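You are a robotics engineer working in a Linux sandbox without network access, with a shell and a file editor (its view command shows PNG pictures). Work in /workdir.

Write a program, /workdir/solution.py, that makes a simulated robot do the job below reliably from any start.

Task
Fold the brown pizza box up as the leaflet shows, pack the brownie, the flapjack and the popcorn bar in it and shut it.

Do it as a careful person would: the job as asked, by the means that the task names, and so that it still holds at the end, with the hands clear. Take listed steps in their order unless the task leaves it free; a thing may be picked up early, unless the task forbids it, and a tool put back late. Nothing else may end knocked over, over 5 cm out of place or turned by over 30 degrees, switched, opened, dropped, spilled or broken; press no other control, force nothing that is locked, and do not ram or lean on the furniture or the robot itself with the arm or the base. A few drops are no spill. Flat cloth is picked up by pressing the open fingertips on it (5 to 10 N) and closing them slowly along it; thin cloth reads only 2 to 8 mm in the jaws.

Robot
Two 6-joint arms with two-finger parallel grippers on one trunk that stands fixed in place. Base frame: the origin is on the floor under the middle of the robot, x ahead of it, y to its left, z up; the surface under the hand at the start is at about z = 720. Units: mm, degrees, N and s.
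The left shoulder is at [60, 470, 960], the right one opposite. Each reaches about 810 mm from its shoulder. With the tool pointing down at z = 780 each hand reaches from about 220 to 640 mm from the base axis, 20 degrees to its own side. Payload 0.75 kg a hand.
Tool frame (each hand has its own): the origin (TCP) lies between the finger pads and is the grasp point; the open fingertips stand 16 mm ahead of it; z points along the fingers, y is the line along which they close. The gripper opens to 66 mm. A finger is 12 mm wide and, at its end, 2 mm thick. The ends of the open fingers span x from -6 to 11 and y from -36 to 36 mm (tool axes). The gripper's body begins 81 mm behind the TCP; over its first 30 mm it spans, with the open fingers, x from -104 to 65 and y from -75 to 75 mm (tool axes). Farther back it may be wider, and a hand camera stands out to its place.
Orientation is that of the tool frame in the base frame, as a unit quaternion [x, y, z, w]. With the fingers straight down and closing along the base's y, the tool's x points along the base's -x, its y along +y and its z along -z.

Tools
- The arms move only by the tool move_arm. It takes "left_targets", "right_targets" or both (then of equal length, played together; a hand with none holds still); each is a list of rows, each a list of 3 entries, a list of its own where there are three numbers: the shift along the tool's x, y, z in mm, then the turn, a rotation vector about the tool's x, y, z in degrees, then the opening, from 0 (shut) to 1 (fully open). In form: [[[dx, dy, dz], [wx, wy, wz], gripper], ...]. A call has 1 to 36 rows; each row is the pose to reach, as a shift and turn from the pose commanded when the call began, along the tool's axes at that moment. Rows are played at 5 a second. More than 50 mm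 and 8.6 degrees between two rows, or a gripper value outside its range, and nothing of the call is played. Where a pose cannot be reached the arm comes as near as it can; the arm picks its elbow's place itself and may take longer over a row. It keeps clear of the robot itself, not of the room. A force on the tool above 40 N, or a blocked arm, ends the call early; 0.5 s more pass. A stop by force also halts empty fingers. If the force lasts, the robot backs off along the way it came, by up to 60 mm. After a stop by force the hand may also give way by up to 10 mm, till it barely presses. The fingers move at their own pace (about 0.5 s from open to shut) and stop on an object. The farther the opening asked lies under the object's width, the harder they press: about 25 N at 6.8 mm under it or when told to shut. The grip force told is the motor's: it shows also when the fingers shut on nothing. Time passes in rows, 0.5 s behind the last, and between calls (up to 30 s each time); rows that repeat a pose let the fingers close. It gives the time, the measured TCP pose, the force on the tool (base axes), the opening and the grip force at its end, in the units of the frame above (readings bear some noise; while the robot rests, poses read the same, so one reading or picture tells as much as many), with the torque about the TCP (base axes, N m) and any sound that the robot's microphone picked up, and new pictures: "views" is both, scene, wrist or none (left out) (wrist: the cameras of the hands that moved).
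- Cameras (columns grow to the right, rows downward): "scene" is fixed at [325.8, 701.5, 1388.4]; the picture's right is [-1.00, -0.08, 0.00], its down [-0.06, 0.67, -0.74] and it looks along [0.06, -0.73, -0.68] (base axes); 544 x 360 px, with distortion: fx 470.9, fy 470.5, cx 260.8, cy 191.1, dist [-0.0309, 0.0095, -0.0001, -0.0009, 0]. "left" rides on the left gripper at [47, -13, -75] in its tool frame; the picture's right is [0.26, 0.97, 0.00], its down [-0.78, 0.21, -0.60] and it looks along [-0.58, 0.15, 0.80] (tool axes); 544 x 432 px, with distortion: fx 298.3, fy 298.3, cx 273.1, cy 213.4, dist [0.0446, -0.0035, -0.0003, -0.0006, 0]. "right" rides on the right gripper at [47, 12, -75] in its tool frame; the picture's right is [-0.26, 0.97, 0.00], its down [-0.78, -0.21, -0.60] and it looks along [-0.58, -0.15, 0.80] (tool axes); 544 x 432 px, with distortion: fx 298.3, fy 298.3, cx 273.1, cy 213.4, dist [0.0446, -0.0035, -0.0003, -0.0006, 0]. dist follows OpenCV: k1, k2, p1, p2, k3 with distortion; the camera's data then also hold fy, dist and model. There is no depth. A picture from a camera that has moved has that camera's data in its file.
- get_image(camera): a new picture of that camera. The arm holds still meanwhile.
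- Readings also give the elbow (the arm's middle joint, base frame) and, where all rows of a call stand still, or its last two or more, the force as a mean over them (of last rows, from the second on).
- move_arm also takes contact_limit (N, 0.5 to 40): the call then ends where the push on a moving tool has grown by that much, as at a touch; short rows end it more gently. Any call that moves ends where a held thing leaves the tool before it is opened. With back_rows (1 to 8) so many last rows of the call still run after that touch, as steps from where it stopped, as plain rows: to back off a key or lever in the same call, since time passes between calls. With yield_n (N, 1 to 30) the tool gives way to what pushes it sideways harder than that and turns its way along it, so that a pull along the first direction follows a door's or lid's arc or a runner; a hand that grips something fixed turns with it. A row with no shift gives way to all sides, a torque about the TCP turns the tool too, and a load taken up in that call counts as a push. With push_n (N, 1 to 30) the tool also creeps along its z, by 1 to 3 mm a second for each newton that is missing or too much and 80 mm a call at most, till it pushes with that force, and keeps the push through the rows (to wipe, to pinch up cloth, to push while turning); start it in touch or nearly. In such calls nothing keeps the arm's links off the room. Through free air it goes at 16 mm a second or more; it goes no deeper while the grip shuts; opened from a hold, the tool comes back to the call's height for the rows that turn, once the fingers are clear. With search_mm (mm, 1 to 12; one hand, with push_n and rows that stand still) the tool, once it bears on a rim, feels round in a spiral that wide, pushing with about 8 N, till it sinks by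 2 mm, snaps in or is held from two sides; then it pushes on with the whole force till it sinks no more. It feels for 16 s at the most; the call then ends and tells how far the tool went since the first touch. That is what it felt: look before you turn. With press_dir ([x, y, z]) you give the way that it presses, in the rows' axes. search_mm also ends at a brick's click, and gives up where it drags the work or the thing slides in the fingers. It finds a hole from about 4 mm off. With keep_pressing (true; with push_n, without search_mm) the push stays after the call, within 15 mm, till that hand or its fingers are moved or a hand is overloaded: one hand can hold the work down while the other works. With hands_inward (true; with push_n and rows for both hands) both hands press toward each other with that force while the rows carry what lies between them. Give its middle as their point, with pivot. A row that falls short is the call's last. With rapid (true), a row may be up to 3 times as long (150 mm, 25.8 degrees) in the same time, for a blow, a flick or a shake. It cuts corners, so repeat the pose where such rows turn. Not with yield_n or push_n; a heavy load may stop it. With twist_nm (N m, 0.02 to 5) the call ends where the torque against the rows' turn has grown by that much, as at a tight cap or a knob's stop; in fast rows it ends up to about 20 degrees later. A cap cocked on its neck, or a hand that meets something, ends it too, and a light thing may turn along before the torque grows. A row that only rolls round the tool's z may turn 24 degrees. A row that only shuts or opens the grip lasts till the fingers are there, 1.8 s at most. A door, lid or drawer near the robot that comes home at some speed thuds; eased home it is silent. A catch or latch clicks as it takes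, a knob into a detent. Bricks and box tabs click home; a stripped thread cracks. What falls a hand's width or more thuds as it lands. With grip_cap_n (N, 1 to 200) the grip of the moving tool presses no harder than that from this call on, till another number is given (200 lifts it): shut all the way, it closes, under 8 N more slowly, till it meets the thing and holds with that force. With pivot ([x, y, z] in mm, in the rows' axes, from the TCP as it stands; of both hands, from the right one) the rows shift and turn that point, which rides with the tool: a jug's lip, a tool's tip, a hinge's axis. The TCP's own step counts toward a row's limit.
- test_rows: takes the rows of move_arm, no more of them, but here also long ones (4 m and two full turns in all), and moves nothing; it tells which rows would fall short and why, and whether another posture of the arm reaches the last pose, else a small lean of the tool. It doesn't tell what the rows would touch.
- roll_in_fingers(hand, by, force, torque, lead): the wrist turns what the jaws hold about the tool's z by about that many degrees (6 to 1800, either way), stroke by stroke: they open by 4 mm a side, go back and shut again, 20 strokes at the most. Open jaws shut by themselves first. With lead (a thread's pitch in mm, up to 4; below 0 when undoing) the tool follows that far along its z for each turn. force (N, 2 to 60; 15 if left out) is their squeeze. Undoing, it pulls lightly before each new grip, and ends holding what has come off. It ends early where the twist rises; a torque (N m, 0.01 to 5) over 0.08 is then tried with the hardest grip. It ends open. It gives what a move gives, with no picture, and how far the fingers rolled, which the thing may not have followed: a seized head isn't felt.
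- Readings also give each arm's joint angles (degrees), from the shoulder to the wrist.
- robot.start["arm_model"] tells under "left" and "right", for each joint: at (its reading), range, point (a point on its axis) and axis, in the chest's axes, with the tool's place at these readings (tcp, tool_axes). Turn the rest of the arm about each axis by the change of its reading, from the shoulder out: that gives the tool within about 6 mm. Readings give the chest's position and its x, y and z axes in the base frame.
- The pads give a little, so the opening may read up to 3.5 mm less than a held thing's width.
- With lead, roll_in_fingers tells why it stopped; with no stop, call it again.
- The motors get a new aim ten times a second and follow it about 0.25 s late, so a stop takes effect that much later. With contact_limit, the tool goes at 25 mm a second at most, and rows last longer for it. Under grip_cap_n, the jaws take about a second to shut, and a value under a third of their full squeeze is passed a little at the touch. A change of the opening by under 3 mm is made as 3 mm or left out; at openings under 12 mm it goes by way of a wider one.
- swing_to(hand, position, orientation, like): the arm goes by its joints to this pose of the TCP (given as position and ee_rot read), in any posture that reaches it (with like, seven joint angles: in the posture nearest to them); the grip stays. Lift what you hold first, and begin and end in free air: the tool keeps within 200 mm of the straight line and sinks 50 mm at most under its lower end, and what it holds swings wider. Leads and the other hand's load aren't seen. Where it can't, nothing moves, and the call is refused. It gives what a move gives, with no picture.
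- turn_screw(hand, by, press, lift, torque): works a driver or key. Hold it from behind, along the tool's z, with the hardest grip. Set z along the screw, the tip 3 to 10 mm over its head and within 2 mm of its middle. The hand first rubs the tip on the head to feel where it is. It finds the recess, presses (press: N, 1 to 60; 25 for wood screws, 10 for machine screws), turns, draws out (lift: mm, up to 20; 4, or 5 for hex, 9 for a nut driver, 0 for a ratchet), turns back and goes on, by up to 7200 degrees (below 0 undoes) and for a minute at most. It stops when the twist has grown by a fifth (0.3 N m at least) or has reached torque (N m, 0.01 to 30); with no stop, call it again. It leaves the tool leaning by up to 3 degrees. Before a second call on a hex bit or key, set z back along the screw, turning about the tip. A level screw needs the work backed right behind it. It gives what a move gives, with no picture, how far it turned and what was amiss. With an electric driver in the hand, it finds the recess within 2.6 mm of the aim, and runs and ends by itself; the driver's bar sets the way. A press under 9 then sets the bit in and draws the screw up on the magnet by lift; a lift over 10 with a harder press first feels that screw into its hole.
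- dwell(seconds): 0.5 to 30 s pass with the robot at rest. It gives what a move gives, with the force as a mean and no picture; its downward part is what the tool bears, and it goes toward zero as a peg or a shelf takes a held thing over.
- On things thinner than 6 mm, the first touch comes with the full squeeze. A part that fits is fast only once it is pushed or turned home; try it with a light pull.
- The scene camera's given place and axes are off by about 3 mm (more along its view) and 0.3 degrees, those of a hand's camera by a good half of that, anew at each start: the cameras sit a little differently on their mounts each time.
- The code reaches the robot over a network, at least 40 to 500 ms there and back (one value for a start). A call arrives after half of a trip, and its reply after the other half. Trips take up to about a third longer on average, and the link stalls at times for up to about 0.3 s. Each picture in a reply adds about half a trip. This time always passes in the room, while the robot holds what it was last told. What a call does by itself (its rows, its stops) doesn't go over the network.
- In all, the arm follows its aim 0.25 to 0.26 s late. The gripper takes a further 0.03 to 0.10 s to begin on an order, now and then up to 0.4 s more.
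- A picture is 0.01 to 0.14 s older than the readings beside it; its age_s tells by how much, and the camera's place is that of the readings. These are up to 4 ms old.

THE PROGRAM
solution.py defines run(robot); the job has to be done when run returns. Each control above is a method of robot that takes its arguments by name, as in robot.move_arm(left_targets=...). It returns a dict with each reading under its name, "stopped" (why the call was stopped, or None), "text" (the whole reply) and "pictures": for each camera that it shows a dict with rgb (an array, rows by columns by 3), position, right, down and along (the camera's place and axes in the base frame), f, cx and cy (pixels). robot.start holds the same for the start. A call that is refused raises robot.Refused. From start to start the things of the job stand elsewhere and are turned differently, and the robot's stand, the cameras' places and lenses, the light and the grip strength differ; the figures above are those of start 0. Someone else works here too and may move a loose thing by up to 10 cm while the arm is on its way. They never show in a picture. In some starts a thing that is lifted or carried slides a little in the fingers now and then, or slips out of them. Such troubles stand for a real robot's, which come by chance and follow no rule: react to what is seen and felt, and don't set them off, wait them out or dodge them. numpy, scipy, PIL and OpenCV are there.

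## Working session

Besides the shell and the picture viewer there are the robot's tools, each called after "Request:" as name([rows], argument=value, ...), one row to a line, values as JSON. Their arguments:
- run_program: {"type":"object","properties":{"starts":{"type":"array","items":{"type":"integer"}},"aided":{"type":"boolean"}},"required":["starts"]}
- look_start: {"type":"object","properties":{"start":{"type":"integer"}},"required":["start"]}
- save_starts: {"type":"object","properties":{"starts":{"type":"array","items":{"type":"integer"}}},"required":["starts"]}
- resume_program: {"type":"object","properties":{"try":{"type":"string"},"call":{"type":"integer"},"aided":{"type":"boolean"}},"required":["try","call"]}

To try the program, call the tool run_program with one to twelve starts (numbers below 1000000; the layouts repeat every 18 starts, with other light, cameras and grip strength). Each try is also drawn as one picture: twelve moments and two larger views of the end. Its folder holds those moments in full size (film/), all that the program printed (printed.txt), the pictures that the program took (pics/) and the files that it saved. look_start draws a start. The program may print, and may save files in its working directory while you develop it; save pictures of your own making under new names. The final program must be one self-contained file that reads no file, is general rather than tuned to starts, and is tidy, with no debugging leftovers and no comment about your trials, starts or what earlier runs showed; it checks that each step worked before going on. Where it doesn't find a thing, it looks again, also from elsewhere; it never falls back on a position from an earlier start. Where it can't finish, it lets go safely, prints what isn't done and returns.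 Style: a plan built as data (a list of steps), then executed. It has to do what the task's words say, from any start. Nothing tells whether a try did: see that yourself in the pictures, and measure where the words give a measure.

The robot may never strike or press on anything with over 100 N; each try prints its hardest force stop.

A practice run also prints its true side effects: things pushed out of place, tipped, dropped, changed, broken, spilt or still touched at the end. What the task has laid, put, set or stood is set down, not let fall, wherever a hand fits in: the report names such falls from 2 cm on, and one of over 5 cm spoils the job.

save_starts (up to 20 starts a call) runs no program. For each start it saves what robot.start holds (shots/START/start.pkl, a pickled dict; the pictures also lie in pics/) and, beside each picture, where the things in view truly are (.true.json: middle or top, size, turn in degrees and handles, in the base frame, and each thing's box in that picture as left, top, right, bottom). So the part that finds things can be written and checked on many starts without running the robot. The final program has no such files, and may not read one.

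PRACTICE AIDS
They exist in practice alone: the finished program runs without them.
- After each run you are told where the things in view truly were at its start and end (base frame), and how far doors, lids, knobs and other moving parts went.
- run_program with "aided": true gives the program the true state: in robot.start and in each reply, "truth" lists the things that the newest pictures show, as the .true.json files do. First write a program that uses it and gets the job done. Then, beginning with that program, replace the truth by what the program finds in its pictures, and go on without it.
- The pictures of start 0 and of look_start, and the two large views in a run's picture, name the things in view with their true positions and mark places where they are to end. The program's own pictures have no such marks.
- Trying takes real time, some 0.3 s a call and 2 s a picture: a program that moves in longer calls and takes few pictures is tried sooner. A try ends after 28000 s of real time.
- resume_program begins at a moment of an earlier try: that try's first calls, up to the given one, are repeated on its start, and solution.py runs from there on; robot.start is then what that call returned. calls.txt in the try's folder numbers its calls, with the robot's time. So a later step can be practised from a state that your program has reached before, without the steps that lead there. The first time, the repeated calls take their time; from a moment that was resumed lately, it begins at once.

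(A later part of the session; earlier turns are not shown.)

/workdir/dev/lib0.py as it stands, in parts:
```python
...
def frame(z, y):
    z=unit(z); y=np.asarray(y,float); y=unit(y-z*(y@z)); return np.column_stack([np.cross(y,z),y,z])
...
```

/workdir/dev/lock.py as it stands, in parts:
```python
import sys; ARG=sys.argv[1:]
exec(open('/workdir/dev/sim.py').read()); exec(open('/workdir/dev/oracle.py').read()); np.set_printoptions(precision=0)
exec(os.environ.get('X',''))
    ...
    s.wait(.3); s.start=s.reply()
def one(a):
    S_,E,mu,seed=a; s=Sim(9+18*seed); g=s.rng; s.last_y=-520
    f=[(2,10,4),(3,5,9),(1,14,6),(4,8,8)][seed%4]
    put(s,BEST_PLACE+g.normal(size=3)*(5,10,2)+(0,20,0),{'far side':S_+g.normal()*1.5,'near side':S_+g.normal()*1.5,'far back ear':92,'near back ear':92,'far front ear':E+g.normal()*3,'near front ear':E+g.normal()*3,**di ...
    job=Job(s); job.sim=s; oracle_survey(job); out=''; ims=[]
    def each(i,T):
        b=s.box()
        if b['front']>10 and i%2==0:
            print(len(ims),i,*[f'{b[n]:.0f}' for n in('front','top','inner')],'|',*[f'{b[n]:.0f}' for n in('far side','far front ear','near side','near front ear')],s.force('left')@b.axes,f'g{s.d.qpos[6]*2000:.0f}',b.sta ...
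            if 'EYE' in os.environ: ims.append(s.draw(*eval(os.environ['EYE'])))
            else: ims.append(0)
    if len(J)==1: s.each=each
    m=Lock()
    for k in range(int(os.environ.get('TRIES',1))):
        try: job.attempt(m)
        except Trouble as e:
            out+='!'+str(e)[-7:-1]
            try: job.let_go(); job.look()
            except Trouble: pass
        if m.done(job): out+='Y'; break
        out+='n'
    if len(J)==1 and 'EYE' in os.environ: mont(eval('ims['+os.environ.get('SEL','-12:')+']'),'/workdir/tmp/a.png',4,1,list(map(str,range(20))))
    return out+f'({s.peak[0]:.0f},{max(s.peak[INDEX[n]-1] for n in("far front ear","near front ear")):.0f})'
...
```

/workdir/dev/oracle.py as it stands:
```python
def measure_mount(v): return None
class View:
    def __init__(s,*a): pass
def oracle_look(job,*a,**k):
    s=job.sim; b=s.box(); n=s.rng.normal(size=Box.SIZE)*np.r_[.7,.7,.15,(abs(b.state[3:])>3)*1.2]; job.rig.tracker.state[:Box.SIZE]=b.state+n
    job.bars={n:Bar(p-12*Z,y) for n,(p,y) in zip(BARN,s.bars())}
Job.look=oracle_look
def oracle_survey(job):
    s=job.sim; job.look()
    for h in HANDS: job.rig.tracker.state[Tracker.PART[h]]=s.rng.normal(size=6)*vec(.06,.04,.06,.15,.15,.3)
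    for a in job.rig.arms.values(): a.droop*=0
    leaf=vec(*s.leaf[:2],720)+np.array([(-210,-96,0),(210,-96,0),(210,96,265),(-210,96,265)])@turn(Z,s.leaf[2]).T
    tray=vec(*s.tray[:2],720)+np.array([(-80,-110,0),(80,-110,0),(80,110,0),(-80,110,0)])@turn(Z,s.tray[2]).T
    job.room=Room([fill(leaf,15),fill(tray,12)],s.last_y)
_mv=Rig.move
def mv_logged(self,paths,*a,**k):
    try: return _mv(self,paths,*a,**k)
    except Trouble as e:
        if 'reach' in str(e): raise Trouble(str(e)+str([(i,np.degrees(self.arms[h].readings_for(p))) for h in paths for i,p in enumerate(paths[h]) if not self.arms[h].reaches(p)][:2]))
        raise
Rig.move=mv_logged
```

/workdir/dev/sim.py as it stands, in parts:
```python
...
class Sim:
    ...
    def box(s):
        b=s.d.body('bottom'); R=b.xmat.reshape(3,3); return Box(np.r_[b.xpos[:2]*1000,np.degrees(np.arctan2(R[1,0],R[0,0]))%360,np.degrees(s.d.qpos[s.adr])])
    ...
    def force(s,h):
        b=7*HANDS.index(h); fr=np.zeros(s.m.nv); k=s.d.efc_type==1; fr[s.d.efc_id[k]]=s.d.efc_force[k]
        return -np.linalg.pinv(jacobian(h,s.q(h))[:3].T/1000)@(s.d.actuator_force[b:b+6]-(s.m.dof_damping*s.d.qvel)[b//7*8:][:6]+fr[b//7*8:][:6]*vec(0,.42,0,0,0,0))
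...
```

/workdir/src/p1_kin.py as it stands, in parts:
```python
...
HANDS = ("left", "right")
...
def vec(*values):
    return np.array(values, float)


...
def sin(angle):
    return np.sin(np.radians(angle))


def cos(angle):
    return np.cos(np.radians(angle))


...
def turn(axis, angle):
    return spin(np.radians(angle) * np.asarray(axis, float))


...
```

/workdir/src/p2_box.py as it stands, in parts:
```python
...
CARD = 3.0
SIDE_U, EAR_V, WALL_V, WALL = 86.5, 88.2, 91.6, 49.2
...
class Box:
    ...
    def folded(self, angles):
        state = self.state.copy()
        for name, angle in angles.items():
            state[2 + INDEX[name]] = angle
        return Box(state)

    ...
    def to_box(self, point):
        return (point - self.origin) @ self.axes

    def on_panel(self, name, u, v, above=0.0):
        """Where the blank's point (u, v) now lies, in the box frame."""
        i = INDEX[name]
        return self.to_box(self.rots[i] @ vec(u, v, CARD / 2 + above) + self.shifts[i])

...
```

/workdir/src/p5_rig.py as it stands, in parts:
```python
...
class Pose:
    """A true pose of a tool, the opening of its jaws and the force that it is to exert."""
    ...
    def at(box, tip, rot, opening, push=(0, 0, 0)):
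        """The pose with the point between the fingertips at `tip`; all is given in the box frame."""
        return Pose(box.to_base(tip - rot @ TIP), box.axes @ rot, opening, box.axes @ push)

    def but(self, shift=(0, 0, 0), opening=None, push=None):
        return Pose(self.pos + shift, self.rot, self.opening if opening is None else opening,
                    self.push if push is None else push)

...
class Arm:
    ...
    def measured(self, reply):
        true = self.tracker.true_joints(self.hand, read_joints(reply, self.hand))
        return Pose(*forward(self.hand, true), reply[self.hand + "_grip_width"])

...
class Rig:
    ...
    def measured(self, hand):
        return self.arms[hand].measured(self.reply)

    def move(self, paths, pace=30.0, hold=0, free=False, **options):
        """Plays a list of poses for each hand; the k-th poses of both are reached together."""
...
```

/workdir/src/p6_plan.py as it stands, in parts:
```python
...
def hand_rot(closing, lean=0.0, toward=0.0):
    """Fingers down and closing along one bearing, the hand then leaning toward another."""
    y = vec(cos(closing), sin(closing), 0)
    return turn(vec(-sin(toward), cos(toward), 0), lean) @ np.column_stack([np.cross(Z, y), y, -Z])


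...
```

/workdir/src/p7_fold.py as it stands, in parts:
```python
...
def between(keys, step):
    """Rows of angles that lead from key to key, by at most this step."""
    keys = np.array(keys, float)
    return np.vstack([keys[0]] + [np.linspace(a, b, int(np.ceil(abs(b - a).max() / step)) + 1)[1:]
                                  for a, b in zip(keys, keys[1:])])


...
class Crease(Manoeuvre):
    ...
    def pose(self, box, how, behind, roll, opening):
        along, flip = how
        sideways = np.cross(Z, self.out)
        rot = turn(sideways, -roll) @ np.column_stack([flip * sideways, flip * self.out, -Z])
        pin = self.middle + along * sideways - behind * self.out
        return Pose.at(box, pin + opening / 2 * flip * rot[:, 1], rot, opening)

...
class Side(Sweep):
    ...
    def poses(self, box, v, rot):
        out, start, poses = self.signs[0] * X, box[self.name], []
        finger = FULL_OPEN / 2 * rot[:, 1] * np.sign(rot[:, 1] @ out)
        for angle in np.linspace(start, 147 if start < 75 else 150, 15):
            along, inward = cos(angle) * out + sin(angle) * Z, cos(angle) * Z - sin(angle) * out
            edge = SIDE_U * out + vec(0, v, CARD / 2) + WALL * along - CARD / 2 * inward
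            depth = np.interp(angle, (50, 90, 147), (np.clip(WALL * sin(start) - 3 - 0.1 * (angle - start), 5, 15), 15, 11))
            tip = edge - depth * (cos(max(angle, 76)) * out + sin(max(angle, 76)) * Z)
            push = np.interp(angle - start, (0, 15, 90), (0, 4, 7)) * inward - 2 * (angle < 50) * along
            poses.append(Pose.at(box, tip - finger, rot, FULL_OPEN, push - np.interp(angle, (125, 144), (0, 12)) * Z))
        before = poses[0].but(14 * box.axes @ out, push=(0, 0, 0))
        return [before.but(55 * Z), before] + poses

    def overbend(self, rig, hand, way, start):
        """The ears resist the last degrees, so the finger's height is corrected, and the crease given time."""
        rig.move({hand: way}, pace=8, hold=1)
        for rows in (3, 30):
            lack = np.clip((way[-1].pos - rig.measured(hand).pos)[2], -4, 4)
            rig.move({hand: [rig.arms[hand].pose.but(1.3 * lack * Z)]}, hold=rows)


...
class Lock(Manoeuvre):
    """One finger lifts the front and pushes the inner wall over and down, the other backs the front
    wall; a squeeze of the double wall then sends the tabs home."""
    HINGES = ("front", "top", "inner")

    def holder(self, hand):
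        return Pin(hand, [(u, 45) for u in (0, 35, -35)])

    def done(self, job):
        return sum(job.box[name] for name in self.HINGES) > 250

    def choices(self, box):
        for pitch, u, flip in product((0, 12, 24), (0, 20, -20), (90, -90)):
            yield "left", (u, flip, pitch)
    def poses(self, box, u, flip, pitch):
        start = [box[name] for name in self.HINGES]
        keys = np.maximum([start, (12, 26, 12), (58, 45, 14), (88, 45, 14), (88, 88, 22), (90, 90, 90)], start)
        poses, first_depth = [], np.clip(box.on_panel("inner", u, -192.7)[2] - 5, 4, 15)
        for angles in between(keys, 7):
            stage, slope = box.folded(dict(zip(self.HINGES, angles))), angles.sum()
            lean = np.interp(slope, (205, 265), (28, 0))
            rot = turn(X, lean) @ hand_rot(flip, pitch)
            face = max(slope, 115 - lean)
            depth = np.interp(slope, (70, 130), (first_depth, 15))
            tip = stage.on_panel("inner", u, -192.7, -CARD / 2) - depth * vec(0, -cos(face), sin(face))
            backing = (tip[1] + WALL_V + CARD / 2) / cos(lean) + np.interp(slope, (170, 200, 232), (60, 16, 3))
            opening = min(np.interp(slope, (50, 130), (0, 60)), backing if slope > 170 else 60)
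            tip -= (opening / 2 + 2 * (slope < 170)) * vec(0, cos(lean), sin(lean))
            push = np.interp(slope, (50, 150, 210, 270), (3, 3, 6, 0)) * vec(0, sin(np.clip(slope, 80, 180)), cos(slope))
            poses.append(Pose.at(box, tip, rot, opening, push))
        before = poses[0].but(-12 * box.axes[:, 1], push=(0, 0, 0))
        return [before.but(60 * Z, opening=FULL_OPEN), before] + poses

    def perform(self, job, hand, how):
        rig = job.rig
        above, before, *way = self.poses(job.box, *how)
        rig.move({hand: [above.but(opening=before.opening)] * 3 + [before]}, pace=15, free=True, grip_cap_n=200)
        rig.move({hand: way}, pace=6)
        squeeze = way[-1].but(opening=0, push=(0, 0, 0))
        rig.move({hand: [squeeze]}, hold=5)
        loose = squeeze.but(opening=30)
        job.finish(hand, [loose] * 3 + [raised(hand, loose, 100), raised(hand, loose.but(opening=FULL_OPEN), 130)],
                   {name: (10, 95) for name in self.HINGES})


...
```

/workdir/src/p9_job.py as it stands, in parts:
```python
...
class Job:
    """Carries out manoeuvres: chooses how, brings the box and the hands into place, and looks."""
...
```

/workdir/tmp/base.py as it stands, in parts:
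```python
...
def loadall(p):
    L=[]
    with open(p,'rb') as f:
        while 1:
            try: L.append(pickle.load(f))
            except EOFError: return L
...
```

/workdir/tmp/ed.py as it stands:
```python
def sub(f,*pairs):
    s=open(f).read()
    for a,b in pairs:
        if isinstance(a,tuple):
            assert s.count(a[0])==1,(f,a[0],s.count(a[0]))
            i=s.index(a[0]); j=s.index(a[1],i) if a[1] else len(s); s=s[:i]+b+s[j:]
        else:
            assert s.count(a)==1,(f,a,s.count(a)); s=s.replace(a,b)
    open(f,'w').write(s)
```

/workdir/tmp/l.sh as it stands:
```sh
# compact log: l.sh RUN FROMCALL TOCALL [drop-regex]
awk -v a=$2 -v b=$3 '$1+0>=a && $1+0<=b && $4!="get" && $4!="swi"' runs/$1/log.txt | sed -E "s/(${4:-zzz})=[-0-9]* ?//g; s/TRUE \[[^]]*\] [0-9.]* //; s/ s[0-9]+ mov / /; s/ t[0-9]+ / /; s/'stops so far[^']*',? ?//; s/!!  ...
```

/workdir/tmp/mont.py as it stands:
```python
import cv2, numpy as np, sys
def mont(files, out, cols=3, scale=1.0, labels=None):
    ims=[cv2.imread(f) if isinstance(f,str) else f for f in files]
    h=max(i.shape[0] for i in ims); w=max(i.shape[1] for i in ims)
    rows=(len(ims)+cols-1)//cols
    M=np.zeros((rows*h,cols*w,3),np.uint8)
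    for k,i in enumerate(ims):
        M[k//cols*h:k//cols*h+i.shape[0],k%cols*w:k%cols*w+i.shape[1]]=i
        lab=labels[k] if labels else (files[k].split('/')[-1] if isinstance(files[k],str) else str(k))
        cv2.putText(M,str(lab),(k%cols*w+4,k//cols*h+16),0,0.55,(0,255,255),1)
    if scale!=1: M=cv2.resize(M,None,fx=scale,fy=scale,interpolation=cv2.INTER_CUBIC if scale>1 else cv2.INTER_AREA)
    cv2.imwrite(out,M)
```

View /workdir/tmp/a.png

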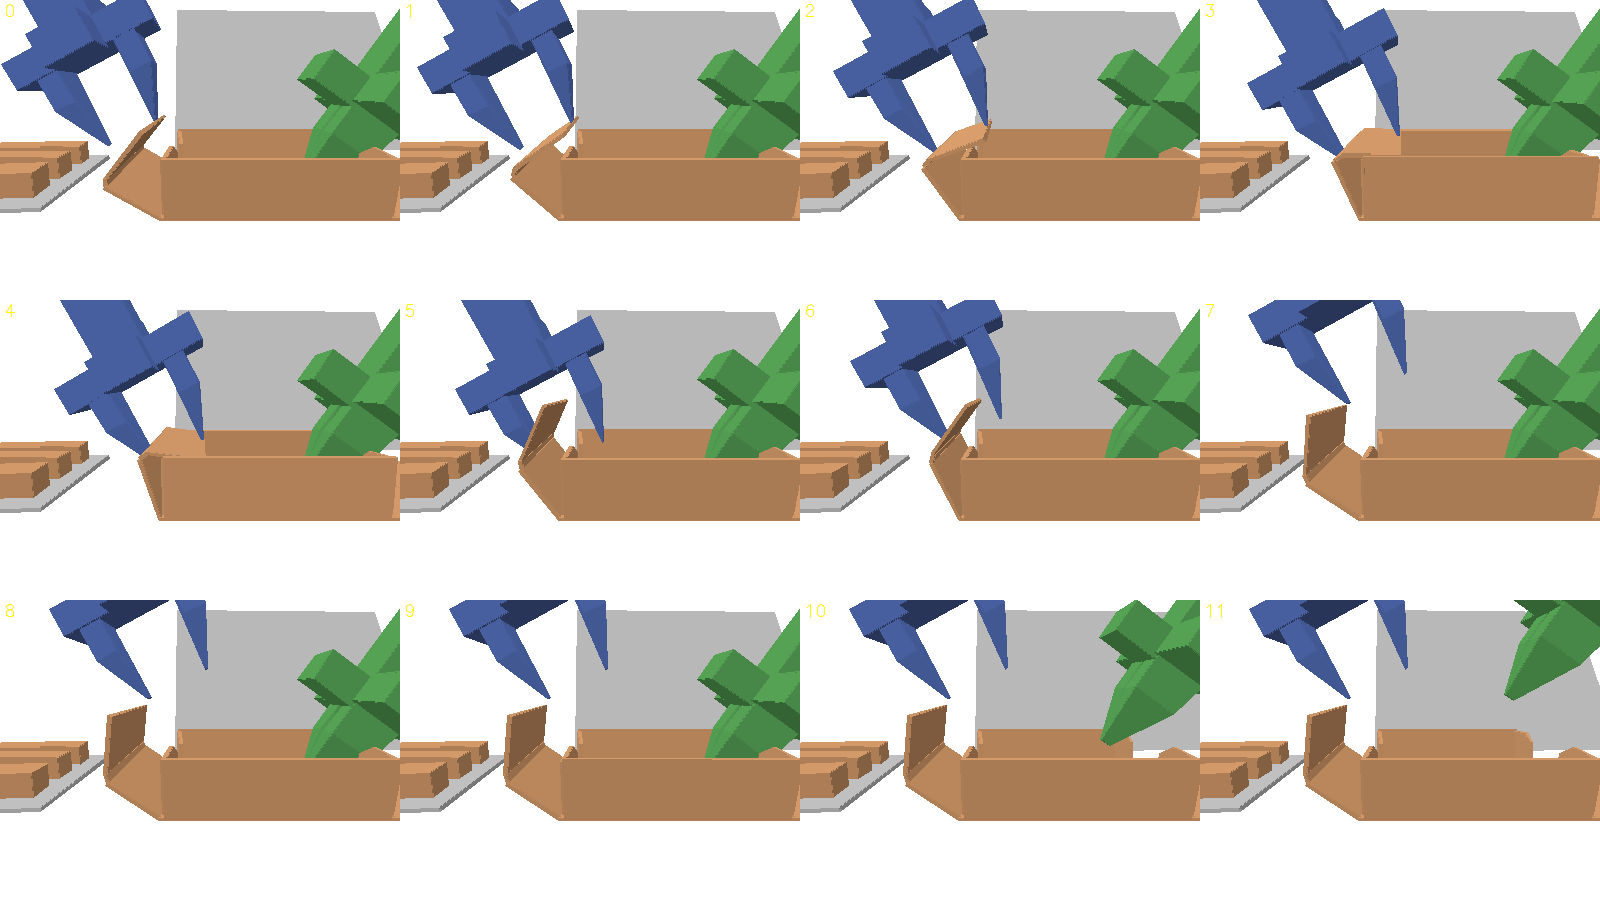

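```bash
cd /workdir && for d in runs/023*; do echo "== $d"; grep -E " s(8|9) " $d/log.txt | grep -E "front=|inner=" | sed -E 's/TRUE \[[^]]*\] [0-9.]* //; s/(FBE|NBE|back|lid|flap|FW|NW)=[-0-9]* ?//g; s/ T-?[0-9.]+//; s/!!.*/!!/; s/ +/ /g; s/ t[0-9]+ / /; s/get//' | awk '{k=$0; sub(/^[0-9]+ /,"",k); if(k!=p) print; p=k}' | awk 'NR%2==0' | cut -c1-130 | head -22; done
```

```text
== runs/023_start0
190 s9  t0 inner=11 top=1 FS=75 NS=78 FFE=86 NFE=90 
196 s9 mov l5: e[-1.6 -1.7 0.2] F[-1. -5. -5.] g0.0/19.1 t0 inner=26 top=12 front=8 FS=75 NS=78 FFE=86 NFE=90 
198 s9 mov l5: e[-0.9 -0.6 0.1] F[ 1. -7. -1.] g0.0/19.5 t0 inner=36 top=18 front=31 FFE=86 NFE=90 FS=75 NS=78 
200 s9 mov l5: e[-0.7 -1.7 -1.2] F[ 2. -9. 4.] g0.0/19.6 t0 inner=47 top=22 front=52 FFE=86 NFE=90 FS=75 NS=78 
202 s9 mov l5: e[2.4 3.5 0.7] F[ 3. -3. 6.] g60.0/0.5 t0 top=21 inner=48 front=87 NFE=90 FFE=93 FS=75 NS=78 
204 s9 mov l5: e[-0.2 7.4 22. ] F[-3. 4. 1.] g54.0/0.1 t0 inner=66 top=18 front=93 FFE=105 NFE=105 FS=78 NS=79 !!
206 s9 mov l5: e[ 1.8 -0.3 3.7] F[ 0. -1. -6.] g63.9/0.0 t0 inner=34 top=7 FS=75 NS=78 front=51 NFE=90 FFE=86 !!
209 s9 mov r5: e[-8.5 -6.5 21.3] F[-8. -3. -7.] g0.0/19.9 t0 inner=34 top=7 FS=75 front=51 NS=78 NFE=90 FFE=86 !!
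211 s9 mov r2: e[-4.7 -5.6 23.4] F[-1. -1. -4.] g65.7/0.2 t0 inner=34 top=7 front=51 NFE=90 FFE=86 FS=75 NS=78 !!
217 s9  t0 inner=34 top=7 FS=75 NS=78 front=51 NFE=90 FFE=86 
223 s9 mov l5: e[ 1.9 1.4 -0.7] F[ 4. -8. 3.] g0.0/17.3 t0 inner=39 top=10 front=70 NFE=90 FFE=86 NS=78 FS=75 !!
225 s9 mov l5: e[ 2.2 -2.9 0.7] F[ 8. -19. 13.] g59.1/0.1 t0 top=18 inner=55 front=93 NFE=106 FFE=102 NS=78 FS=76 !!
227 s9 mov l5: e[-0.3 3. 4.5] F[ 1. -0. -6.] g64.5/0.5 t0 inner=34 top=8 front=78 NFE=90 FFE=87 FS=75 NS=78 !!
230 s9 mov r5: e[-3.7 -4.3 11. ] F[ 1. 0. -5.] g0.0/19.3 t0 inner=34 top=8 FS=75 NS=78 front=52 NFE=90 FFE=86 !!
232 s9 mov r5: e[-2.3 -4.9 20. ] F[-0. 0. -5.] g0.0/19.7 t0 inner=34 top=8 front=52 NFE=90 FFE=86 NS=78 FS=75 !!
235 s9  t0 inner=34 top=8 front=52 NFE=90 FFE=86 FS=75 NS=78 
244 s9 mov l5: e[2.2 1.6 0.3] F[ 4. -6. 3.] g0.0/18.7 t0 inner=34 top=9 front=59 NFE=90 FFE=86 NS=78 FS=75 !!
246 s9 mov l5: e[ 2.8 2.6 -0.2] F[ 4. -7. 4.] g60.3/0.1 t0 top=14 inner=50 front=78 NFE=90 FFE=86 NS=78 FS=75 !!
248 s9 mov l5: e[-1.6 3.9 16.2] F[ 9. -24. 25.] g54.6/0.1 t0 top=18 inner=64 front=94 NFE=106 FFE=104 NS=78 FS=77 !!
250 s9 mov l5: e[-1.5 16.9 30.3] F[ 7. -15. 26.] g35.7/25.4 t0 inner=81 top=13 front=93 NFE=105 FFE=103 NS=80 FS=80 !!
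== runs/023_start10
== runs/023_start11
311 s9  t0 inner=14 top=2 NS=78 FS=76 FFE=87 NFE=88 
317 s9 mov l5: e[-0.1 -0.4 -1.3] F[-1. -3. -6.] g0.0/17.3 t0 inner=31 top=11 front=12 FS=76 NS=78 FFE=87 NFE=88 
319 s9 mov l5: e[-0.7 -1.7 -1.8] F[ 3. -7. -1.] g0.0/17.5 t0 inner=38 top=14 front=37 FFE=87 NFE=88 FS=76 NS=78 
321 s9 mov l5: e[0.6 1.8 0.5] F[-1. -1. 6.] g15.0/0.1 t0 inner=32 top=11 front=73 NFE=88 FS=76 NS=78 
323 s9 mov l5: e[ 1.9 -1. -1.4] F[ 7. -10. 6.] g59.8/0.0 t0 top=28 inner=39 front=99 FFE=129 NFE=144 FS=71 NS=76 
325 s9 mov l5: e[-2.7 1.3 4.9] F[-0. -0. -7.] g66.0/0.1 t0 inner=18 top=13 front=76 NFE=93 FS=69 NS=70 !!
328 s9 mov r5: e[-4. -7.1 10.3] F[ 1. 2. -4.] g0.0/16.8 t0 inner=18 top=13 FS=69 NS=70 front=55 FFE=87 NFE=88 !!
330 s9 mov r5: e[-0.7 -6.9 19.7] F[ 1. 0. -5.] g0.0/16.6 t0 inner=18 top=13 front=55 FFE=87 NFE=88 NS=70 FS=69 !!
333 s9  t0 inner=18 top=13 front=55 FFE=87 NFE=88 NS=70 FS=69 
342 s9 mov l5: e[0.1 3.4 2. ] F[ 6. -7. 2.] g0.0/16.4 t0 inner=18 top=13 front=62 NFE=88 NS=70 FS=69 !!
344 s9 mov l5: e[1.2 3.4 0.7] F[ 7. -7. 4.] g59.8/0.4 t0 top=18 inner=22 front=87 NFE=91 NS=70 FS=69 !!
346 s9 mov l5: e[-0.8 2.7 13.5] F[ 14. -20. 22.] g54.6/0.1 t0 top=36 front=105 inner=34 FFE=147 NFE=148 NS=68 FS=70 !!
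348 s9 mov l5: e[-1.5 21.4 30.9] F[ 7. -6. 23.] g13.8/2.9 t0 top=46 inner=26 front=107 FFE=153 NFE=153 NS=67 FS=67 !!
352 s9 mov l5: e[ 3.5 -11.9 -23.3] F[-1. 2. -5.] g66.0/0.0 t0 inner=19 top=29 front=64 NFE=90 FFE=90 NS=62 FS=60 !!
355 s9 mov r5: e[ 0.9 1.1 -0.3] F[-4. -5. -6.] g0.0/16.5 t0 inner=19 top=29 NS=62 front=63 FS=60 FFE=90 NFE=90 !!
357 s9 mov r2: e[1.4 0.5 0.4] F[-0. -0. -5.] g66.0/0.1 t0 inner=19 top=29 front=63 FFE=90 NFE=90 NS=62 FS=60 !!
363 s9  t0 inner=19 top=29 front=63 NS=62 FS=60 NFE=90 
369 s9 mov l5: e[1.3 1.5 1.3] F[ 6. -6. 4.] g60.2/0.3 t0 top=36 inner=22 front=83 NFE=96 FFE=97 NS=63 FS=61 !!
371 s9 mov l5: e[ 0. 4.6 21.1] F[-1. -2. 4.] g49.1/0.1 t0 top=42 inner=26 front=101 FFE=133 NFE=135 FS=72 NS=70 !!
373 s9 mov l5: e[-3.4 2.1 9.3] F[-1. 0. -5.] g66.0/0.1 t0 inner=18 top=29 FS=71 NS=71 front=64 FFE=90 NFE=90 !!
376 s9 mov r5: e[-1.7 -8.7 19.2] F[-4. -5. -6.] g0.0/16.2 t0 inner=18 top=29 front=64 NS=71 FS=71 FFE=90 NFE=90 !!
378 s9 mov r2: e[-0.4 -6.3 20.8] F[-1. -3. -4.] g66.0/0.0 t0 inner=18 top=29 front=64 FFE=90 NFE=90 NS=71 FS=71 !!
== runs/023_start12
194 s8  t0 inner=17 NFE=87 FFE=86 NS=79 FS=79 
203 s9 mov l5: e[ 0.7 -1. 0. ] F[ 3. -5. -5.] g0.0/17.5 t0 inner=24 top=4 front=1 FS=79 NS=78 FFE=86 NFE=87 
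205 s9 mov l5: e[ 0.9 -1.1 -0.6] F[-1. -3. -6.] g0.0/17.5 t0 inner=34 top=10 front=23 FS=79 FFE=86 NS=78 NFE=87 
207 s9 mov l5: e[ 0.1 -1.6 0.1] F[ 7. -11. 5.] g0.0/17.7 t0 inner=37 top=11 front=50 FFE=86 NFE=87 FS=79 NS=78 
209 s9 mov l5: e[ 1.5 0.8 -0.9] F[ 5. -9. 5.] g60.1/0.1 t0 top=6 inner=27 front=88 FFE=89 NFE=89 FS=79 NS=78 
211 s9 mov l5: e[-1.4 -0.9 7.4] F[ 8. -17. 19.] g65.3/0.0 t0 top=35 front=103 inner=38 FFE=145 NFE=147 FS=72 NS=71 
213 s9 mov l5: e[-1.3 19. 31.8] F[ 5. -7. 22.] g21.4/10.6 t0 top=36 inner=39 front=103 FFE=150 NFE=150 FS=71 NS=72 
218 s9  t0 inner=20 top=51 front=60 NFE=91 FFE=91 NS=68 FS=68 
224 s9  t0 inner=20 top=51 front=60 NFE=91 FS=68 NS=68 
230 s9 mov l5: e[3.4 1.3 0.3] F[ 5. -8. 6.] g60.1/1.2 t0 top=60 inner=21 front=84 NFE=117 FS=72 NS=72 
232 s9 mov l5: e[ 1.8 8.2 21.9] F[ 14. -23. 27.] g40.3/8.5 t0 top=57 inner=26 front=96 NFE=136 FS=80 NS=80 
234 s9 mov l1: e[ 0.5 16.8 31.9] F[ 7. -11. 25.] g14.9/5.4 t0 inner=12 top=68 front=96 NFE=141 FS=81 NS=80 
243 s9  t0 inner=20 top=51 front=60 NFE=91 FS=76 NS=75 
249 s9 mov l5: e[ 3.4 0.8 -0.3] F[ 3. -6. 5.] g60.1/0.9 t0 top=63 inner=22 front=78 NFE=101 FS=77 NS=76 
251 s9 mov l5: e[ 2.1 7.2 19.1] F[ 11. -19. 23.] g42.2/2.9 t0 top=56 inner=32 front=93 NFE=124 FS=83 NS=83 
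253 s9 mov l2: e[ 0.1 13.9 31.7] F[ 5. -6. 30.] g20.5/13.6 t0 top=68 inner=18 front=93 NFE=126 FS=84 NS=84 
== runs/023_start13
349 s8  t0 inner=-1 top=10 FFE=82 NFE=90 FS=76 NS=74 
364 s8  t0 inner=-1 top=16 FFE=82 NFE=90 FS=76 NS=74 
382 s9 mov l5: e[ 0.3 -1.1 -2.3] F[ 1. -6. -5.] g0.0/23.5 t0 inner=2 top=21 FS=76 NS=74 FFE=82 NFE=90 !!
384 s9 mov l5: e[ 0.8 -0.4 -3.1] F[ 1. -3. -6.] g0.0/23.9 t0 inner=11 top=42 front=16 FFE=82 FS=76 NFE=90 NS=74 !!
386 s9 mov l5: e[-0. 0.7 -0.6] F[ 5. -10. 3.] g0.0/24.4 t0 inner=10 top=45 front=46 FFE=82 NFE=90 FS=76 NS=74 !!
388 s9 mov l5: e[ 2.4 2. -0.1] F[ 4. -10. 4.] g59.8/0.1 t0 top=38 inner=6 front=84 NFE=90 FFE=89 FS=75 NS=74 !!
390 s9 mov l5: e[-1.8 4.5 19.1] F[-1. 2. 3.] g57.6/0.0 t0 top=51 inner=22 front=95 FFE=118 NFE=120 FS=78 NS=77 !!
392 s9 mov l5: e[-2.3 1.1 6.4] F[-1. -0. -6.] g65.6/0.1 t0 inner=8 top=26 FS=76 NS=76 front=52 FFE=83 NFE=90 !!
395 s9 mov r5: e[-4.1 -4.6 13.8] F[-5. -3. -6.] g0.0/24.6 t0 inner=8 top=26 NS=76 FS=76 front=52 FFE=83 NFE=90 !!
397 s9 mov r2: e[-1.6 -3.7 16.8] F[ 3. 0. -4.] g65.9/0.0 t0 inner=8 top=26 front=52 FFE=83 NFE=90 NS=76 FS=76 !!
403 s9  t0 inner=8 top=26 front=52 FS=76 NS=76 NFE=90 FFE=83 
409 s9 mov l5: e[ 2.7 0.7 -2.2] F[-2. 4. 2.] g29.8/0.2 t0 inner=10 top=32 front=74 NFE=90 FFE=85 FS=76 NS=76 !!
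411 s9 mov l5: e[-1.1 -5.8 2.9] F[ 10. -23. 16.] g61.1/0.1 t0 top=52 front=95 inner=22 NFE=116 FFE=115 FS=79 NS=79 !!
413 s9 mov l5: e[-2.2 3.3 7.7] F[-3. 4. -5.] g54.1/0.9 t0 inner=9 top=31 front=75 NFE=92 FFE=86 FS=77 NS=76 !!
416 s9 mov z[6.9 6.9] r5: e[-3.4 -2.3 6.3] F[ 1. 1. -5.] g0.0/23.5 t0 inner=9 top=29 NS=76 FS=76 front=53 NFE=90 FFE=83 !!
418 s9 mov r5: e[-2.1 -4.1 16.3] F[-0. -1. -5.] g0.0/24.3 t0 inner=9 top=29 front=53 NFE=90 FFE=83 NS=76 FS=76 !!
421 s9  t0 inner=9 top=29 front=53 NFE=90 FFE=83 NS=76 FS=76 
== runs/023_start15
== runs/023_start3
199 s9  t0 inner=13 FS=78 NS=79 FFE=85 NFE=90 
205 s9 mov l5: e[-0. -0.4 0.2] F[ 1. -5. -5.] g0.0/25.5 t0 inner=28 top=9 front=8 NS=79 FS=78 FFE=85 NFE=90 
207 s9 mov l5: e[ 0.2 -0.1 1.4] F[ 1. -8. -1.] g0.0/25.5 t0 inner=36 top=14 front=33 FFE=85 NFE=90 NS=79 FS=78 
209 s9 mov l5: e[ 0.1 -0.3 0.6] F[ 3. -10. 5.] g0.0/25.3 t0 inner=50 top=14 front=55 FFE=85 NFE=90 NS=79 FS=78 
211 s9 mov l5: e[2.8 1.8 1.2] F[ 3. -7. 6.] g60.2/1.1 t0 top=13 inner=56 front=86 NFE=90 FFE=89 NS=79 FS=78 
213 s9 mov l5: e[ 1.5 7.6 20.6] F[ 9. -23. 29.] g43.9/14.4 t0 inner=78 top=14 front=93 NFE=107 FFE=105 NS=80 FS=79 
215 s9 mov l2: e[ 1.2 15.6 27.1] F[ 5. -11. 25.] g38.1/33.2 t0 inner=95 top=4 front=92 NFE=104 FFE=102 NS=82 FS=81 
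224 s9  t0 inner=70 top=4 front=51 NS=77 FS=75 FFE=85 NFE=88 
230 s9 mov l5: e[ 0.3 1.3 -0.7] F[ 3. -6. 3.] g60.4/0.9 t0 top=5 inner=85 front=52 NFE=88 FFE=85 NS=77 FS=75 
232 s9 mov l5: e[0.3 2.4 0.6] F[ 2. -6. 6.] g42.8/0.1 t0 top=6 inner=94 front=81 NFE=111 FFE=116 NS=80 FS=80 
234 s9 mov l5: e[-0.5 7.3 14.9] F[ 7. -17. 22.] g42.4/22.8 t0 inner=94 top=7 front=92 NFE=122 FFE=127 FS=87 NS=86 
236 s9 mov l3: e[-0.7 15.7 24.8] F[ 5. -12. 23.] g39.0/32.6 t0 inner=102 top=2 front=92 NFE=121 FFE=126 FS=89 NS=88 
240 s9 mov l5: e[ -0.5 -9.2 -19.2] F[-1. 1. -4.] g65.9/0.1 t0 inner=70 top=4 front=52 FFE=86 NFE=90 NS=79 FS=78 
243 s9 mov r5: e[ 0.7 -1.1 -0.5] F[-7. -5. -5.] g0.0/25.3 t0 inner=70 top=4 NS=79 FS=78 front=52 FFE=86 NFE=90 
245 s9 mov r2: e[ 1.3 0.3 -0.3] F[ 1. -0. -6.] g66.0/0.1 t0 inner=70 top=4 front=52 FFE=86 NFE=90 NS=79 FS=78 
251 s9  t0 inner=70 top=4 front=52 FFE=86 FS=78 NS=79 NFE=90 
257 s9 mov l5: e[ 2.1 1.2 -1.3] F[ 4. -7. 5.] g55.1/0.1 t0 top=6 inner=96 front=73 NFE=91 FFE=96 FS=79 NS=79 
259 s9 mov l5: e[0.4 5.3 7.9] F[ 5. -11. 14.] g50.0/0.7 t0 top=10 inner=91 front=92 NFE=113 FFE=117 FS=85 NS=85 
261 s9 mov l5: e[ 0.4 11.9 20.4] F[ 5. -14. 22.] g38.3/32.1 t0 inner=102 top=5 front=91 FFE=114 NFE=111 FS=88 NS=87 
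266 s9  t0 inner=75 top=12 front=52 NFE=88 FFE=86 NS=78 FS=76 
== runs/023_start9
```

```bash
cd /workdir && ls -d runs/019*; for d in runs/019*; do echo == $d; python3 - $d <<'EOF'
import sys; d=sys.argv[1]
exec(open('tmp/base.py').read())
L=loadall(d+'/log.pkl'); o=[]
for r in L:
    T={t['name'][16:]:t for t in r.get('truth') or [] if t['name'].startswith('brown p')}
    if r.get('pictures') and 'time' in r:
        for n in('left side','right side'):
            if n in T and T[n]['now']>60:
                f=[np.round(r[h+'_wrist_force'][2]) for h in HANDS] if 'left_wrist_force' in r else ''
                e=[round(T[k]['now']) for k in (n[:-4]+'front ear',n[:-4]+'back ear') if k in T]
                o.append(f"t{r['time']:.0f} {n[0]}{T[n]['now']:.1f} {[int(x) for x in f]} {e}")
print(' | '.join(o[:70]))
EOF
done 2>&1 | cut -c1-2500
```

```text
runs/019_start0
== runs/019_start0
t69 l81.3 [16, -6] [0, 0] | t76 l121.9 [15, 0] [0, 0] | t79 l63.1 [16, 3] [0, 0] | t84 l137.1 [15, 8] [-5, -5] | t88 l73.6 [16, 3] [-1, -1] | t94 l142.2 [15, 21] [-16, -16] | t98 l80.4 [16, 2] [-4, -4] | t104 l142.1 [14, 20] [-16, -16] | t108 l82.7 [16, 3] [-5, -5] | t125 l147.6 [17, 24] [-31, -31] | t130 l87.9 [17, 3] [-15, -15]
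```

```bash
cd /workdir && for d in runs/023*; do grep -E " s(1|3) " $d/log.txt | grep -E "(FS|NS)=1[2-5][0-9]" | sed -E 's/TRUE \[[^]]*\] [0-9.]* //; s/ T-?[0-9.]+//; s/!!.*/!!/; s/ +/ /g' | cut -c1-140; done; grep -h -E " s(1|3) mov .*r1[5-9]|s(1|3) mov .*l1[5-9]" runs/023*/log.txt | sed -E 's/ +/ /g' | cut -c1-110 | head -30
```

```text
53 t135 s1 mov r17: e[-0.1 1. -1.5] F[ 0. -0. -5.] T-0.05 g66.0/0.0 
94 t248 s3 mov r17: e[ 1.2 -0.2 -2.3] F[ 0. 0. -5.] T-0.00 g66.0/0.1 
174 t412 s1 mov r17: e[-1.3 0. -0. ] F[ 1. -0. -5.] T-0.01 g66.0/0.0 
217 t519 s3 mov l17: e[-0. -1.5 -4.1] F[-1. -1. -4.] T0.06 g66.0/0.1 
70 t170 s1 mov l17: e[ 0.9 -1.5 -5.4] F[ 1. -1. -6.] T0.01 g66.0/0.0 
111 t275 s3 mov l17: e[ 1.9 0.1 -3.8] F[ 1. -2. -4.] T0.01 g66.0/0.1 
201 t522 s1 mov r17: e[-1.7 -1.3 -0.3] F[ 0. -0. -4.] T-0.02 g65.9/0.1 !! ['stops so far: 1, the hardest at 40
242 t638 s3 mov l17: e[ 1. -1.5 -7.7] F[-1. -0. -5.] T0.05 g65.9/0.0 !! ['stops so far: 1, the hardest at 40 N
71 t182 s1 mov r17: e[-0.7 -0.6 0.4] F[ 0. 2. -5.] T-0.01 g65.7/0.0 
103 t277 s3 mov r17: e[-1.2 1.6 -1.9] F[ 0. 1. -5.] T-0.01 g66.0/0.0 
```

```bash
cd /workdir && python3 - <<'EOF'
exec(open('tmp/ed.py').read())
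sub('dev/sim.py',("*89.9","*90.6"))
sub('src/p7_fold.py',
("147 if start < 75 else 150","151 if start < 75 else 153"),
("""            lack = np.clip((way[-1].pos - rig.measured(hand).pos)[2], -4, 4)
            rig.move({hand: [rig.arms[hand].pose.but(1.3 * lack * Z)]}, hold=rows)""",
"""            lack = np.clip((rig.measured(hand).pos - way[-1].pos)[2], 0, 5)
            rig.move({hand: [way[-1].but(push=rig.arms[hand].pose.push - lack * Z)]}, hold=rows)"""),
(("        start = [box[name] for name in self.HINGES]","        before = poses[0].but(-12"),
'''        start = [box[name] for name in self.HINGES]
        poses, first_depth = [], np.clip(box.on_panel("inner", u, -192.7)[2] - 5, 4, 15)
        for angles in between(np.maximum([start, *self.ARC], start), 7):
            stage, slope = box.folded(dict(zip(self.HINGES, angles))), angles.sum()
            face, depth = max(slope, 87), np.interp(slope, (70, 130), (first_depth, 15))
            tip = stage.on_panel("inner", u, -192.7, -CARD / 2) - depth * vec(0, -cos(face), sin(face))
            lean = np.interp(slope, (90, 140, 175, 235), (28, 42, 36, 0))
            across, inward = vec(0, cos(lean), sin(lean)), vec(0, sin(angles[0]), cos(angles[0]))
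            backing = (tip - stage.on_panel("front", u, -WALL_V, -CARD / 2)) @ inward / (across @ inward)
            opening = min(backing + np.interp(angles[0], (50, 70), (20, 0)), (tip[2] - 8) / (across[2] + 0.01), 60)
            opening = max(opening, 0)
            push = np.interp(slope, (50, 150, 210, 270), (3, 3, 5, 0)) * vec(0, sin(np.clip(slope, 80, 150)), cos(slope))
            poses.append(Pose.at(box, tip - (opening / 2 + 2 * (slope < 140)) * across,
                                 turn(X, lean) @ hand_rot(flip, pitch), opening, push))
'''),
('''    HINGES = ("front", "top", "inner")
''','''    HINGES = ("front", "top", "inner")
    ARC = [(12, 26, 12), (50, 60, 25), (89, 55, 20), (89, 88, 25), (90, 90, 90)]
'''),
('''        squeeze = way[-1].but(opening=0, push=(0, 0, 0))
        rig.move({hand: [squeeze]}, hold=5)
''','''        squeeze = way[-1].but(opening=0, push=(0, 0, 0))
        rig.move({hand: [squeeze] * 3 + [squeeze.but(push=-22 * Z)] * 4 + [squeeze]}, grip_cap_n=12)
'''))
EOF
export OMP_NUM_THREADS=1; cat > /tmp/X <<'EOF'
_c=Job.choose
def ch(s,m,*a,**k):
    w=_c(s,m,*a,**k)
    if not a[1:]: print(type(m).__name__,a[0].state[:3],w and (w.ease,w.hand,w.how,w.hold and w.hold.how[0]))
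    return w
Job.choose=ch
_m=Sim.move_arm
def mv(s,**k):
    r=_m(s,**k)
    if r['stopped']: print('STOP',list(k),{k:round(f) for k,f in s.hits.items()})
    return r
Sim.move_arm=mv
EOF
X="$(cat /tmp/X)" EYE="(330,-60,100),(0,-60,40)" SEL="0:24:2" python3 dev/lock.py '[(86,),(85,),(.6,),[0]]';X="$(cat /tmp/X)" python3 dev/lock.py '[(86,),(85,),(.6,),[3]]';X="$(cat /tmp/X)" python3 dev/lock.py '[(86,),(85,),(.6,),[2]]'
```

```text
Lock [378. -40. 178.] (np.float64(0.5973316694707826), 'left', (-20, -90, 0), array([ 0., 45.,  3.]))
0 18 12 48 28 | 85 87 84 85 [  5. -10.   9.] g58 [379. -44. 178.]
1 20 11 54 32 | 85 87 84 85 [  5. -10.   9.] g58 [379. -44. 178.]
2 22 13 59 35 | 85 87 84 85 [  5. -10.   9.] g57 [379. -44. 178.]
3 24 14 65 37 | 85 87 84 85 [  5. -10.   9.] g57 [379. -44. 178.]
4 26 16 70 39 | 85 87 84 85 [  5. -10.   8.] g57 [379. -44. 178.]
5 28 17 74 40 | 85 87 84 85 [  5. -11.   9.] g51 [379. -44. 178.]
6 30 22 76 41 | 85 87 84 85 [  6. -11.   9.] g45 [379. -44. 178.]
7 32 25 83 35 | 85 87 84 85 [ 11. -19.  12.] g41 [379. -44. 178.]
8 34 23 91 31 | 85 87 84 85 [ 14. -25.  15.] g41 [379. -44. 178.]
9 0 19 95 30 | 85 87 84 85 [ 14. -27.  15.] g43 [382. -46. 177.]
10 2 14 102 29 | 85 87 84 85 [ 14. -28.  14.] g46 [383. -46. 176.]
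11 4 22 60 17 | 85 87 84 85 [-1. -7. -3.] g31 [385. -48. 175.]
12 6 27 65 22 | 85 87 84 85 [ 1. -5. -3.] g30 [385. -48. 175.]
13 8 11 52 17 | 85 87 84 85 [ 2. -2. -3.] g42 [385. -48. 175.]
14 10 11 53 17 | 85 87 84 85 [ 2. -2. -3.] g66 [385. -48. 175.]
15 0 11 53 17 | 85 87 84 85 [ 1. -2. -3.] g66 [385. -48. 175.]
16 2 11 53 17 | 85 87 84 85 [ 1. -2. -3.] g66 [385. -48. 175.]
17 4 11 53 17 | 85 87 84 85 [ 1. -2. -3.] g66 [385. -48. 175.]
18 6 11 53 17 | 75 87 75 85 [ 1. -2. -3.] g66 [386. -47. 175.]
19 8 11 53 17 | 85 87 84 85 [ 1. -2. -3.] g66 [385. -47. 175.]
20 10 11 53 17 | 85 87 84 85 [ 1. -2. -3.] g66 [385. -47. 175.]
(86, 85, 0.6) n(33,89)
Lock [378. -21. 182.] (np.float64(0.6121005985872827), 'left', (20, -90, 0), array([ 0., 45.,  3.]))
STOP ['left_targets', 'grip_cap_n'] {('right finger1', 'bottom'): 5, ('right finger-1', 'bottom'): 5, ('left finger1', 'brownie'): 3, ('left finger-1', 'brownie'): 24}
(86, 85, 0.6) !(forcen(4,88)
Lock [373. -34. 181.] None
Carry [373. -34. 181.] (np.float64(3.327057963955021), 'right', ('far side', np.float64(50.0), array([[-0.,  1., -0.],
       [ 1., -0., -0.],
       [-0., -0., -1.]])), None)
Carry [373. -34. 181.] (np.float64(3.327057963955021), 'right', ('far side', np.float64(50.0), array([[-0.,  1., -0.],
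       [ 1., -0., -0.],
       [-0., -0., -1.]])), None)
(86, 85, 0.6) n(1,82)
```

View /workdir/tmp/a.png

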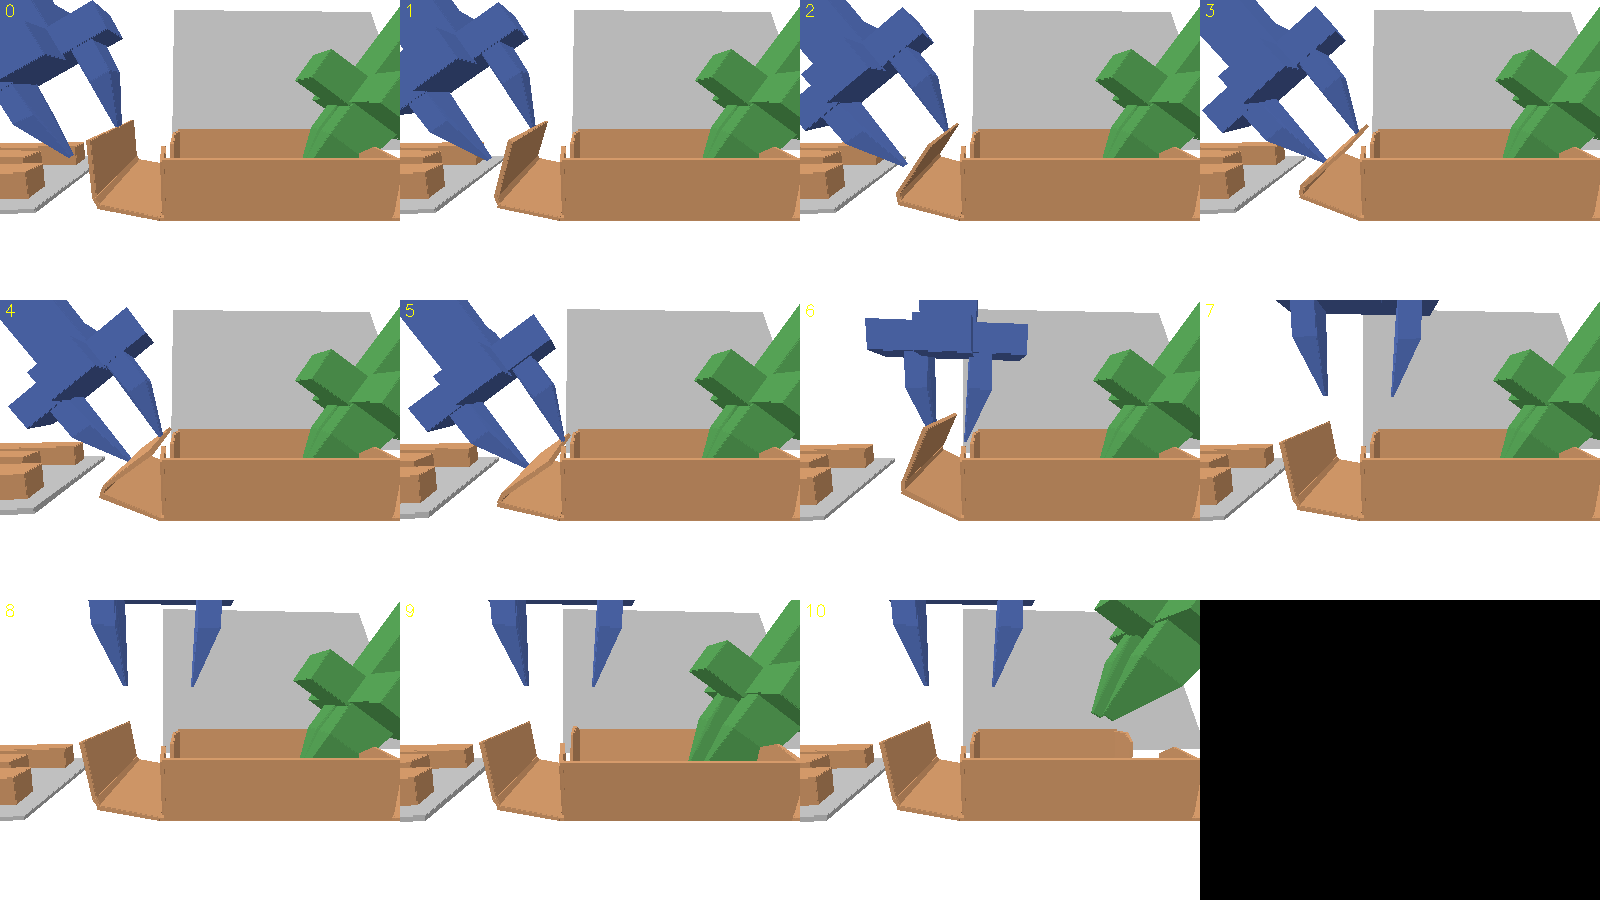

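```bash
cd /workdir && python3 - <<'EOF'
exec(open('tmp/ed.py').read())
sub('dev/lock.py',("s.force('left')@b.axes,f'g{s.d.qpos[6]*2000:.0f}',b.state[:3])","f'g{s.d.qpos[6]*2000:.0f}',b.state[:3],*cons(s))"),
("if b['front']>10 and i%2==0:","if 'left' in T and cons(s) and i%2==0:"),
("def one(a):","""def cons(s):
    b=s.box(); f=np.zeros(6); o={}
    for i,c in enumerate(s.d.contact):
        n=[s.m.geom(x).name for x in c.geom]
        if any(x in('front','top','inner') or x[:4]=='left' for x in n):
            mujoco.mj_contactForce(s.m,s.d,i,f); k='/'.join(n).replace('left finger','f').replace('front ear','E'); F=f[:3]@c.frame.reshape(3,3)@b.axes
            if f[0]>.05: o[k]=b.to_box(c.pos*1000)[1:],F[1:]+(o[k][1] if k in o else 0)
    return [f'{k}@{p[0]:.0f},{p[1]:.0f}:F{F[0]:.1f},{F[1]:.1f}' for k,(p,F) in o.items()]
def one(a):"""))
EOF
export OMP_NUM_THREADS=1;python3 dev/lock.py '[(86,),(85,),(.6,),[0]]' | head -22
```

```text
0 0 2 10 4 | 85 87 84 85 g39 [378. -40. 178.] table/front@-92,-0:F0.8,2.1
1 2 2 10 4 | 85 87 84 85 g-2 [378. -40. 178.] table/front@-92,-0:F0.8,2.1
2 4 2 10 4 | 85 87 84 85 g-2 [378. -40. 178.] table/front@-92,-0:F0.8,2.1
3 6 2 10 4 | 85 87 84 85 g-2 [378. -40. 178.] table/front@-92,-0:F0.7,2.1
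4 0 2 10 4 | 85 87 84 85 g-3 [378. -40. 178.] table/front@-92,-0:F0.7,2.0 flapjack/f1@-216,28:F-1.6,27.7
5 2 -0 11 5 | 85 87 84 85 g-3 [378. -40. 178.] table/front@-92,-0:F0.5,2.7 flapjack/f1@-216,28:F-1.4,23.6 inner/f-1@-191,14:F-4.3,0.8
6 4 0 16 9 | 85 87 84 85 g14 [379. -43. 178.] table/front@-92,-0:F-0.5,4.9 flapjack/f1@-228,28:F6.6,14.3 inner/f-1@-189,21:F-9.8,3.0
7 6 1 25 16 | 85 87 84 85 g39 [379. -44. 178.] table/front@-92,-0:F1.7,3.8 flapjack/f1@-243,28:F10.0,23.7 inner/f-1@-182,34:F-6.0,2.1
8 8 4 24 16 | 85 87 84 85 g50 [379. -44. 178.] table/front@-92,-0:F1.2,2.7 flapjack/f1@-250,28:F2.9,5.8 inner/f-1@-180,39:F-6.1,2.2
9 10 7 22 14 | 85 87 84 85 g53 [379. -44. 178.] table/front@-92,-0:F0.2,0.5 flapjack/f1@-252,28:F0.1,0.0 inner/f-1@-180,41:F-4.5,1.3
10 12 8 26 17 | 85 87 84 85 g56 [379. -44. 178.] inner/f-1@-175,47:F-5.1,1.9
11 14 9 33 22 | 85 87 84 85 g58 [379. -44. 178.] inner/f-1@-167,53:F-5.6,2.8
12 16 10 41 26 | 85 87 84 85 g59 [379. -44. 178.] inner/f-1@-156,59:F-4.5,2.7
13 18 12 48 28 | 85 87 84 85 g58 [379. -44. 178.] inner/f-1@-146,59:F-4.1,2.5
14 20 11 54 32 | 85 87 84 85 g58 [379. -44. 178.] inner/f-1@-138,59:F-3.8,2.6
15 22 13 59 35 | 85 87 84 85 g57 [379. -44. 178.] inner/f-1@-131,59:F-3.5,2.4
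16 24 14 65 37 | 85 87 84 85 g57 [379. -44. 178.] inner/f-1@-123,59:F-3.4,2.3
17 26 16 70 39 | 85 87 84 85 g57 [379. -44. 178.] inner/f-1@-116,57:F-3.5,2.1
18 28 17 74 40 | 85 87 84 85 g51 [379. -44. 178.] inner/f-1@-112,55:F-3.6,2.0
19 30 22 76 41 | 85 87 84 85 g45 [379. -44. 178.] inner/f-1@-105,56:F-3.8,2.0
20 32 25 83 35 | 85 87 84 85 g41 [379. -44. 178.] top/f1@-136,28:F-11.5,2.9 inner/f-1@-104,53:F-0.8,3.5
21 34 23 91 31 | 85 87 84 85 g41 [379. -44. 178.] top/f1@-136,26:F-16.1,7.7 inner/f-1@-103,51:F-2.2,1.4
```

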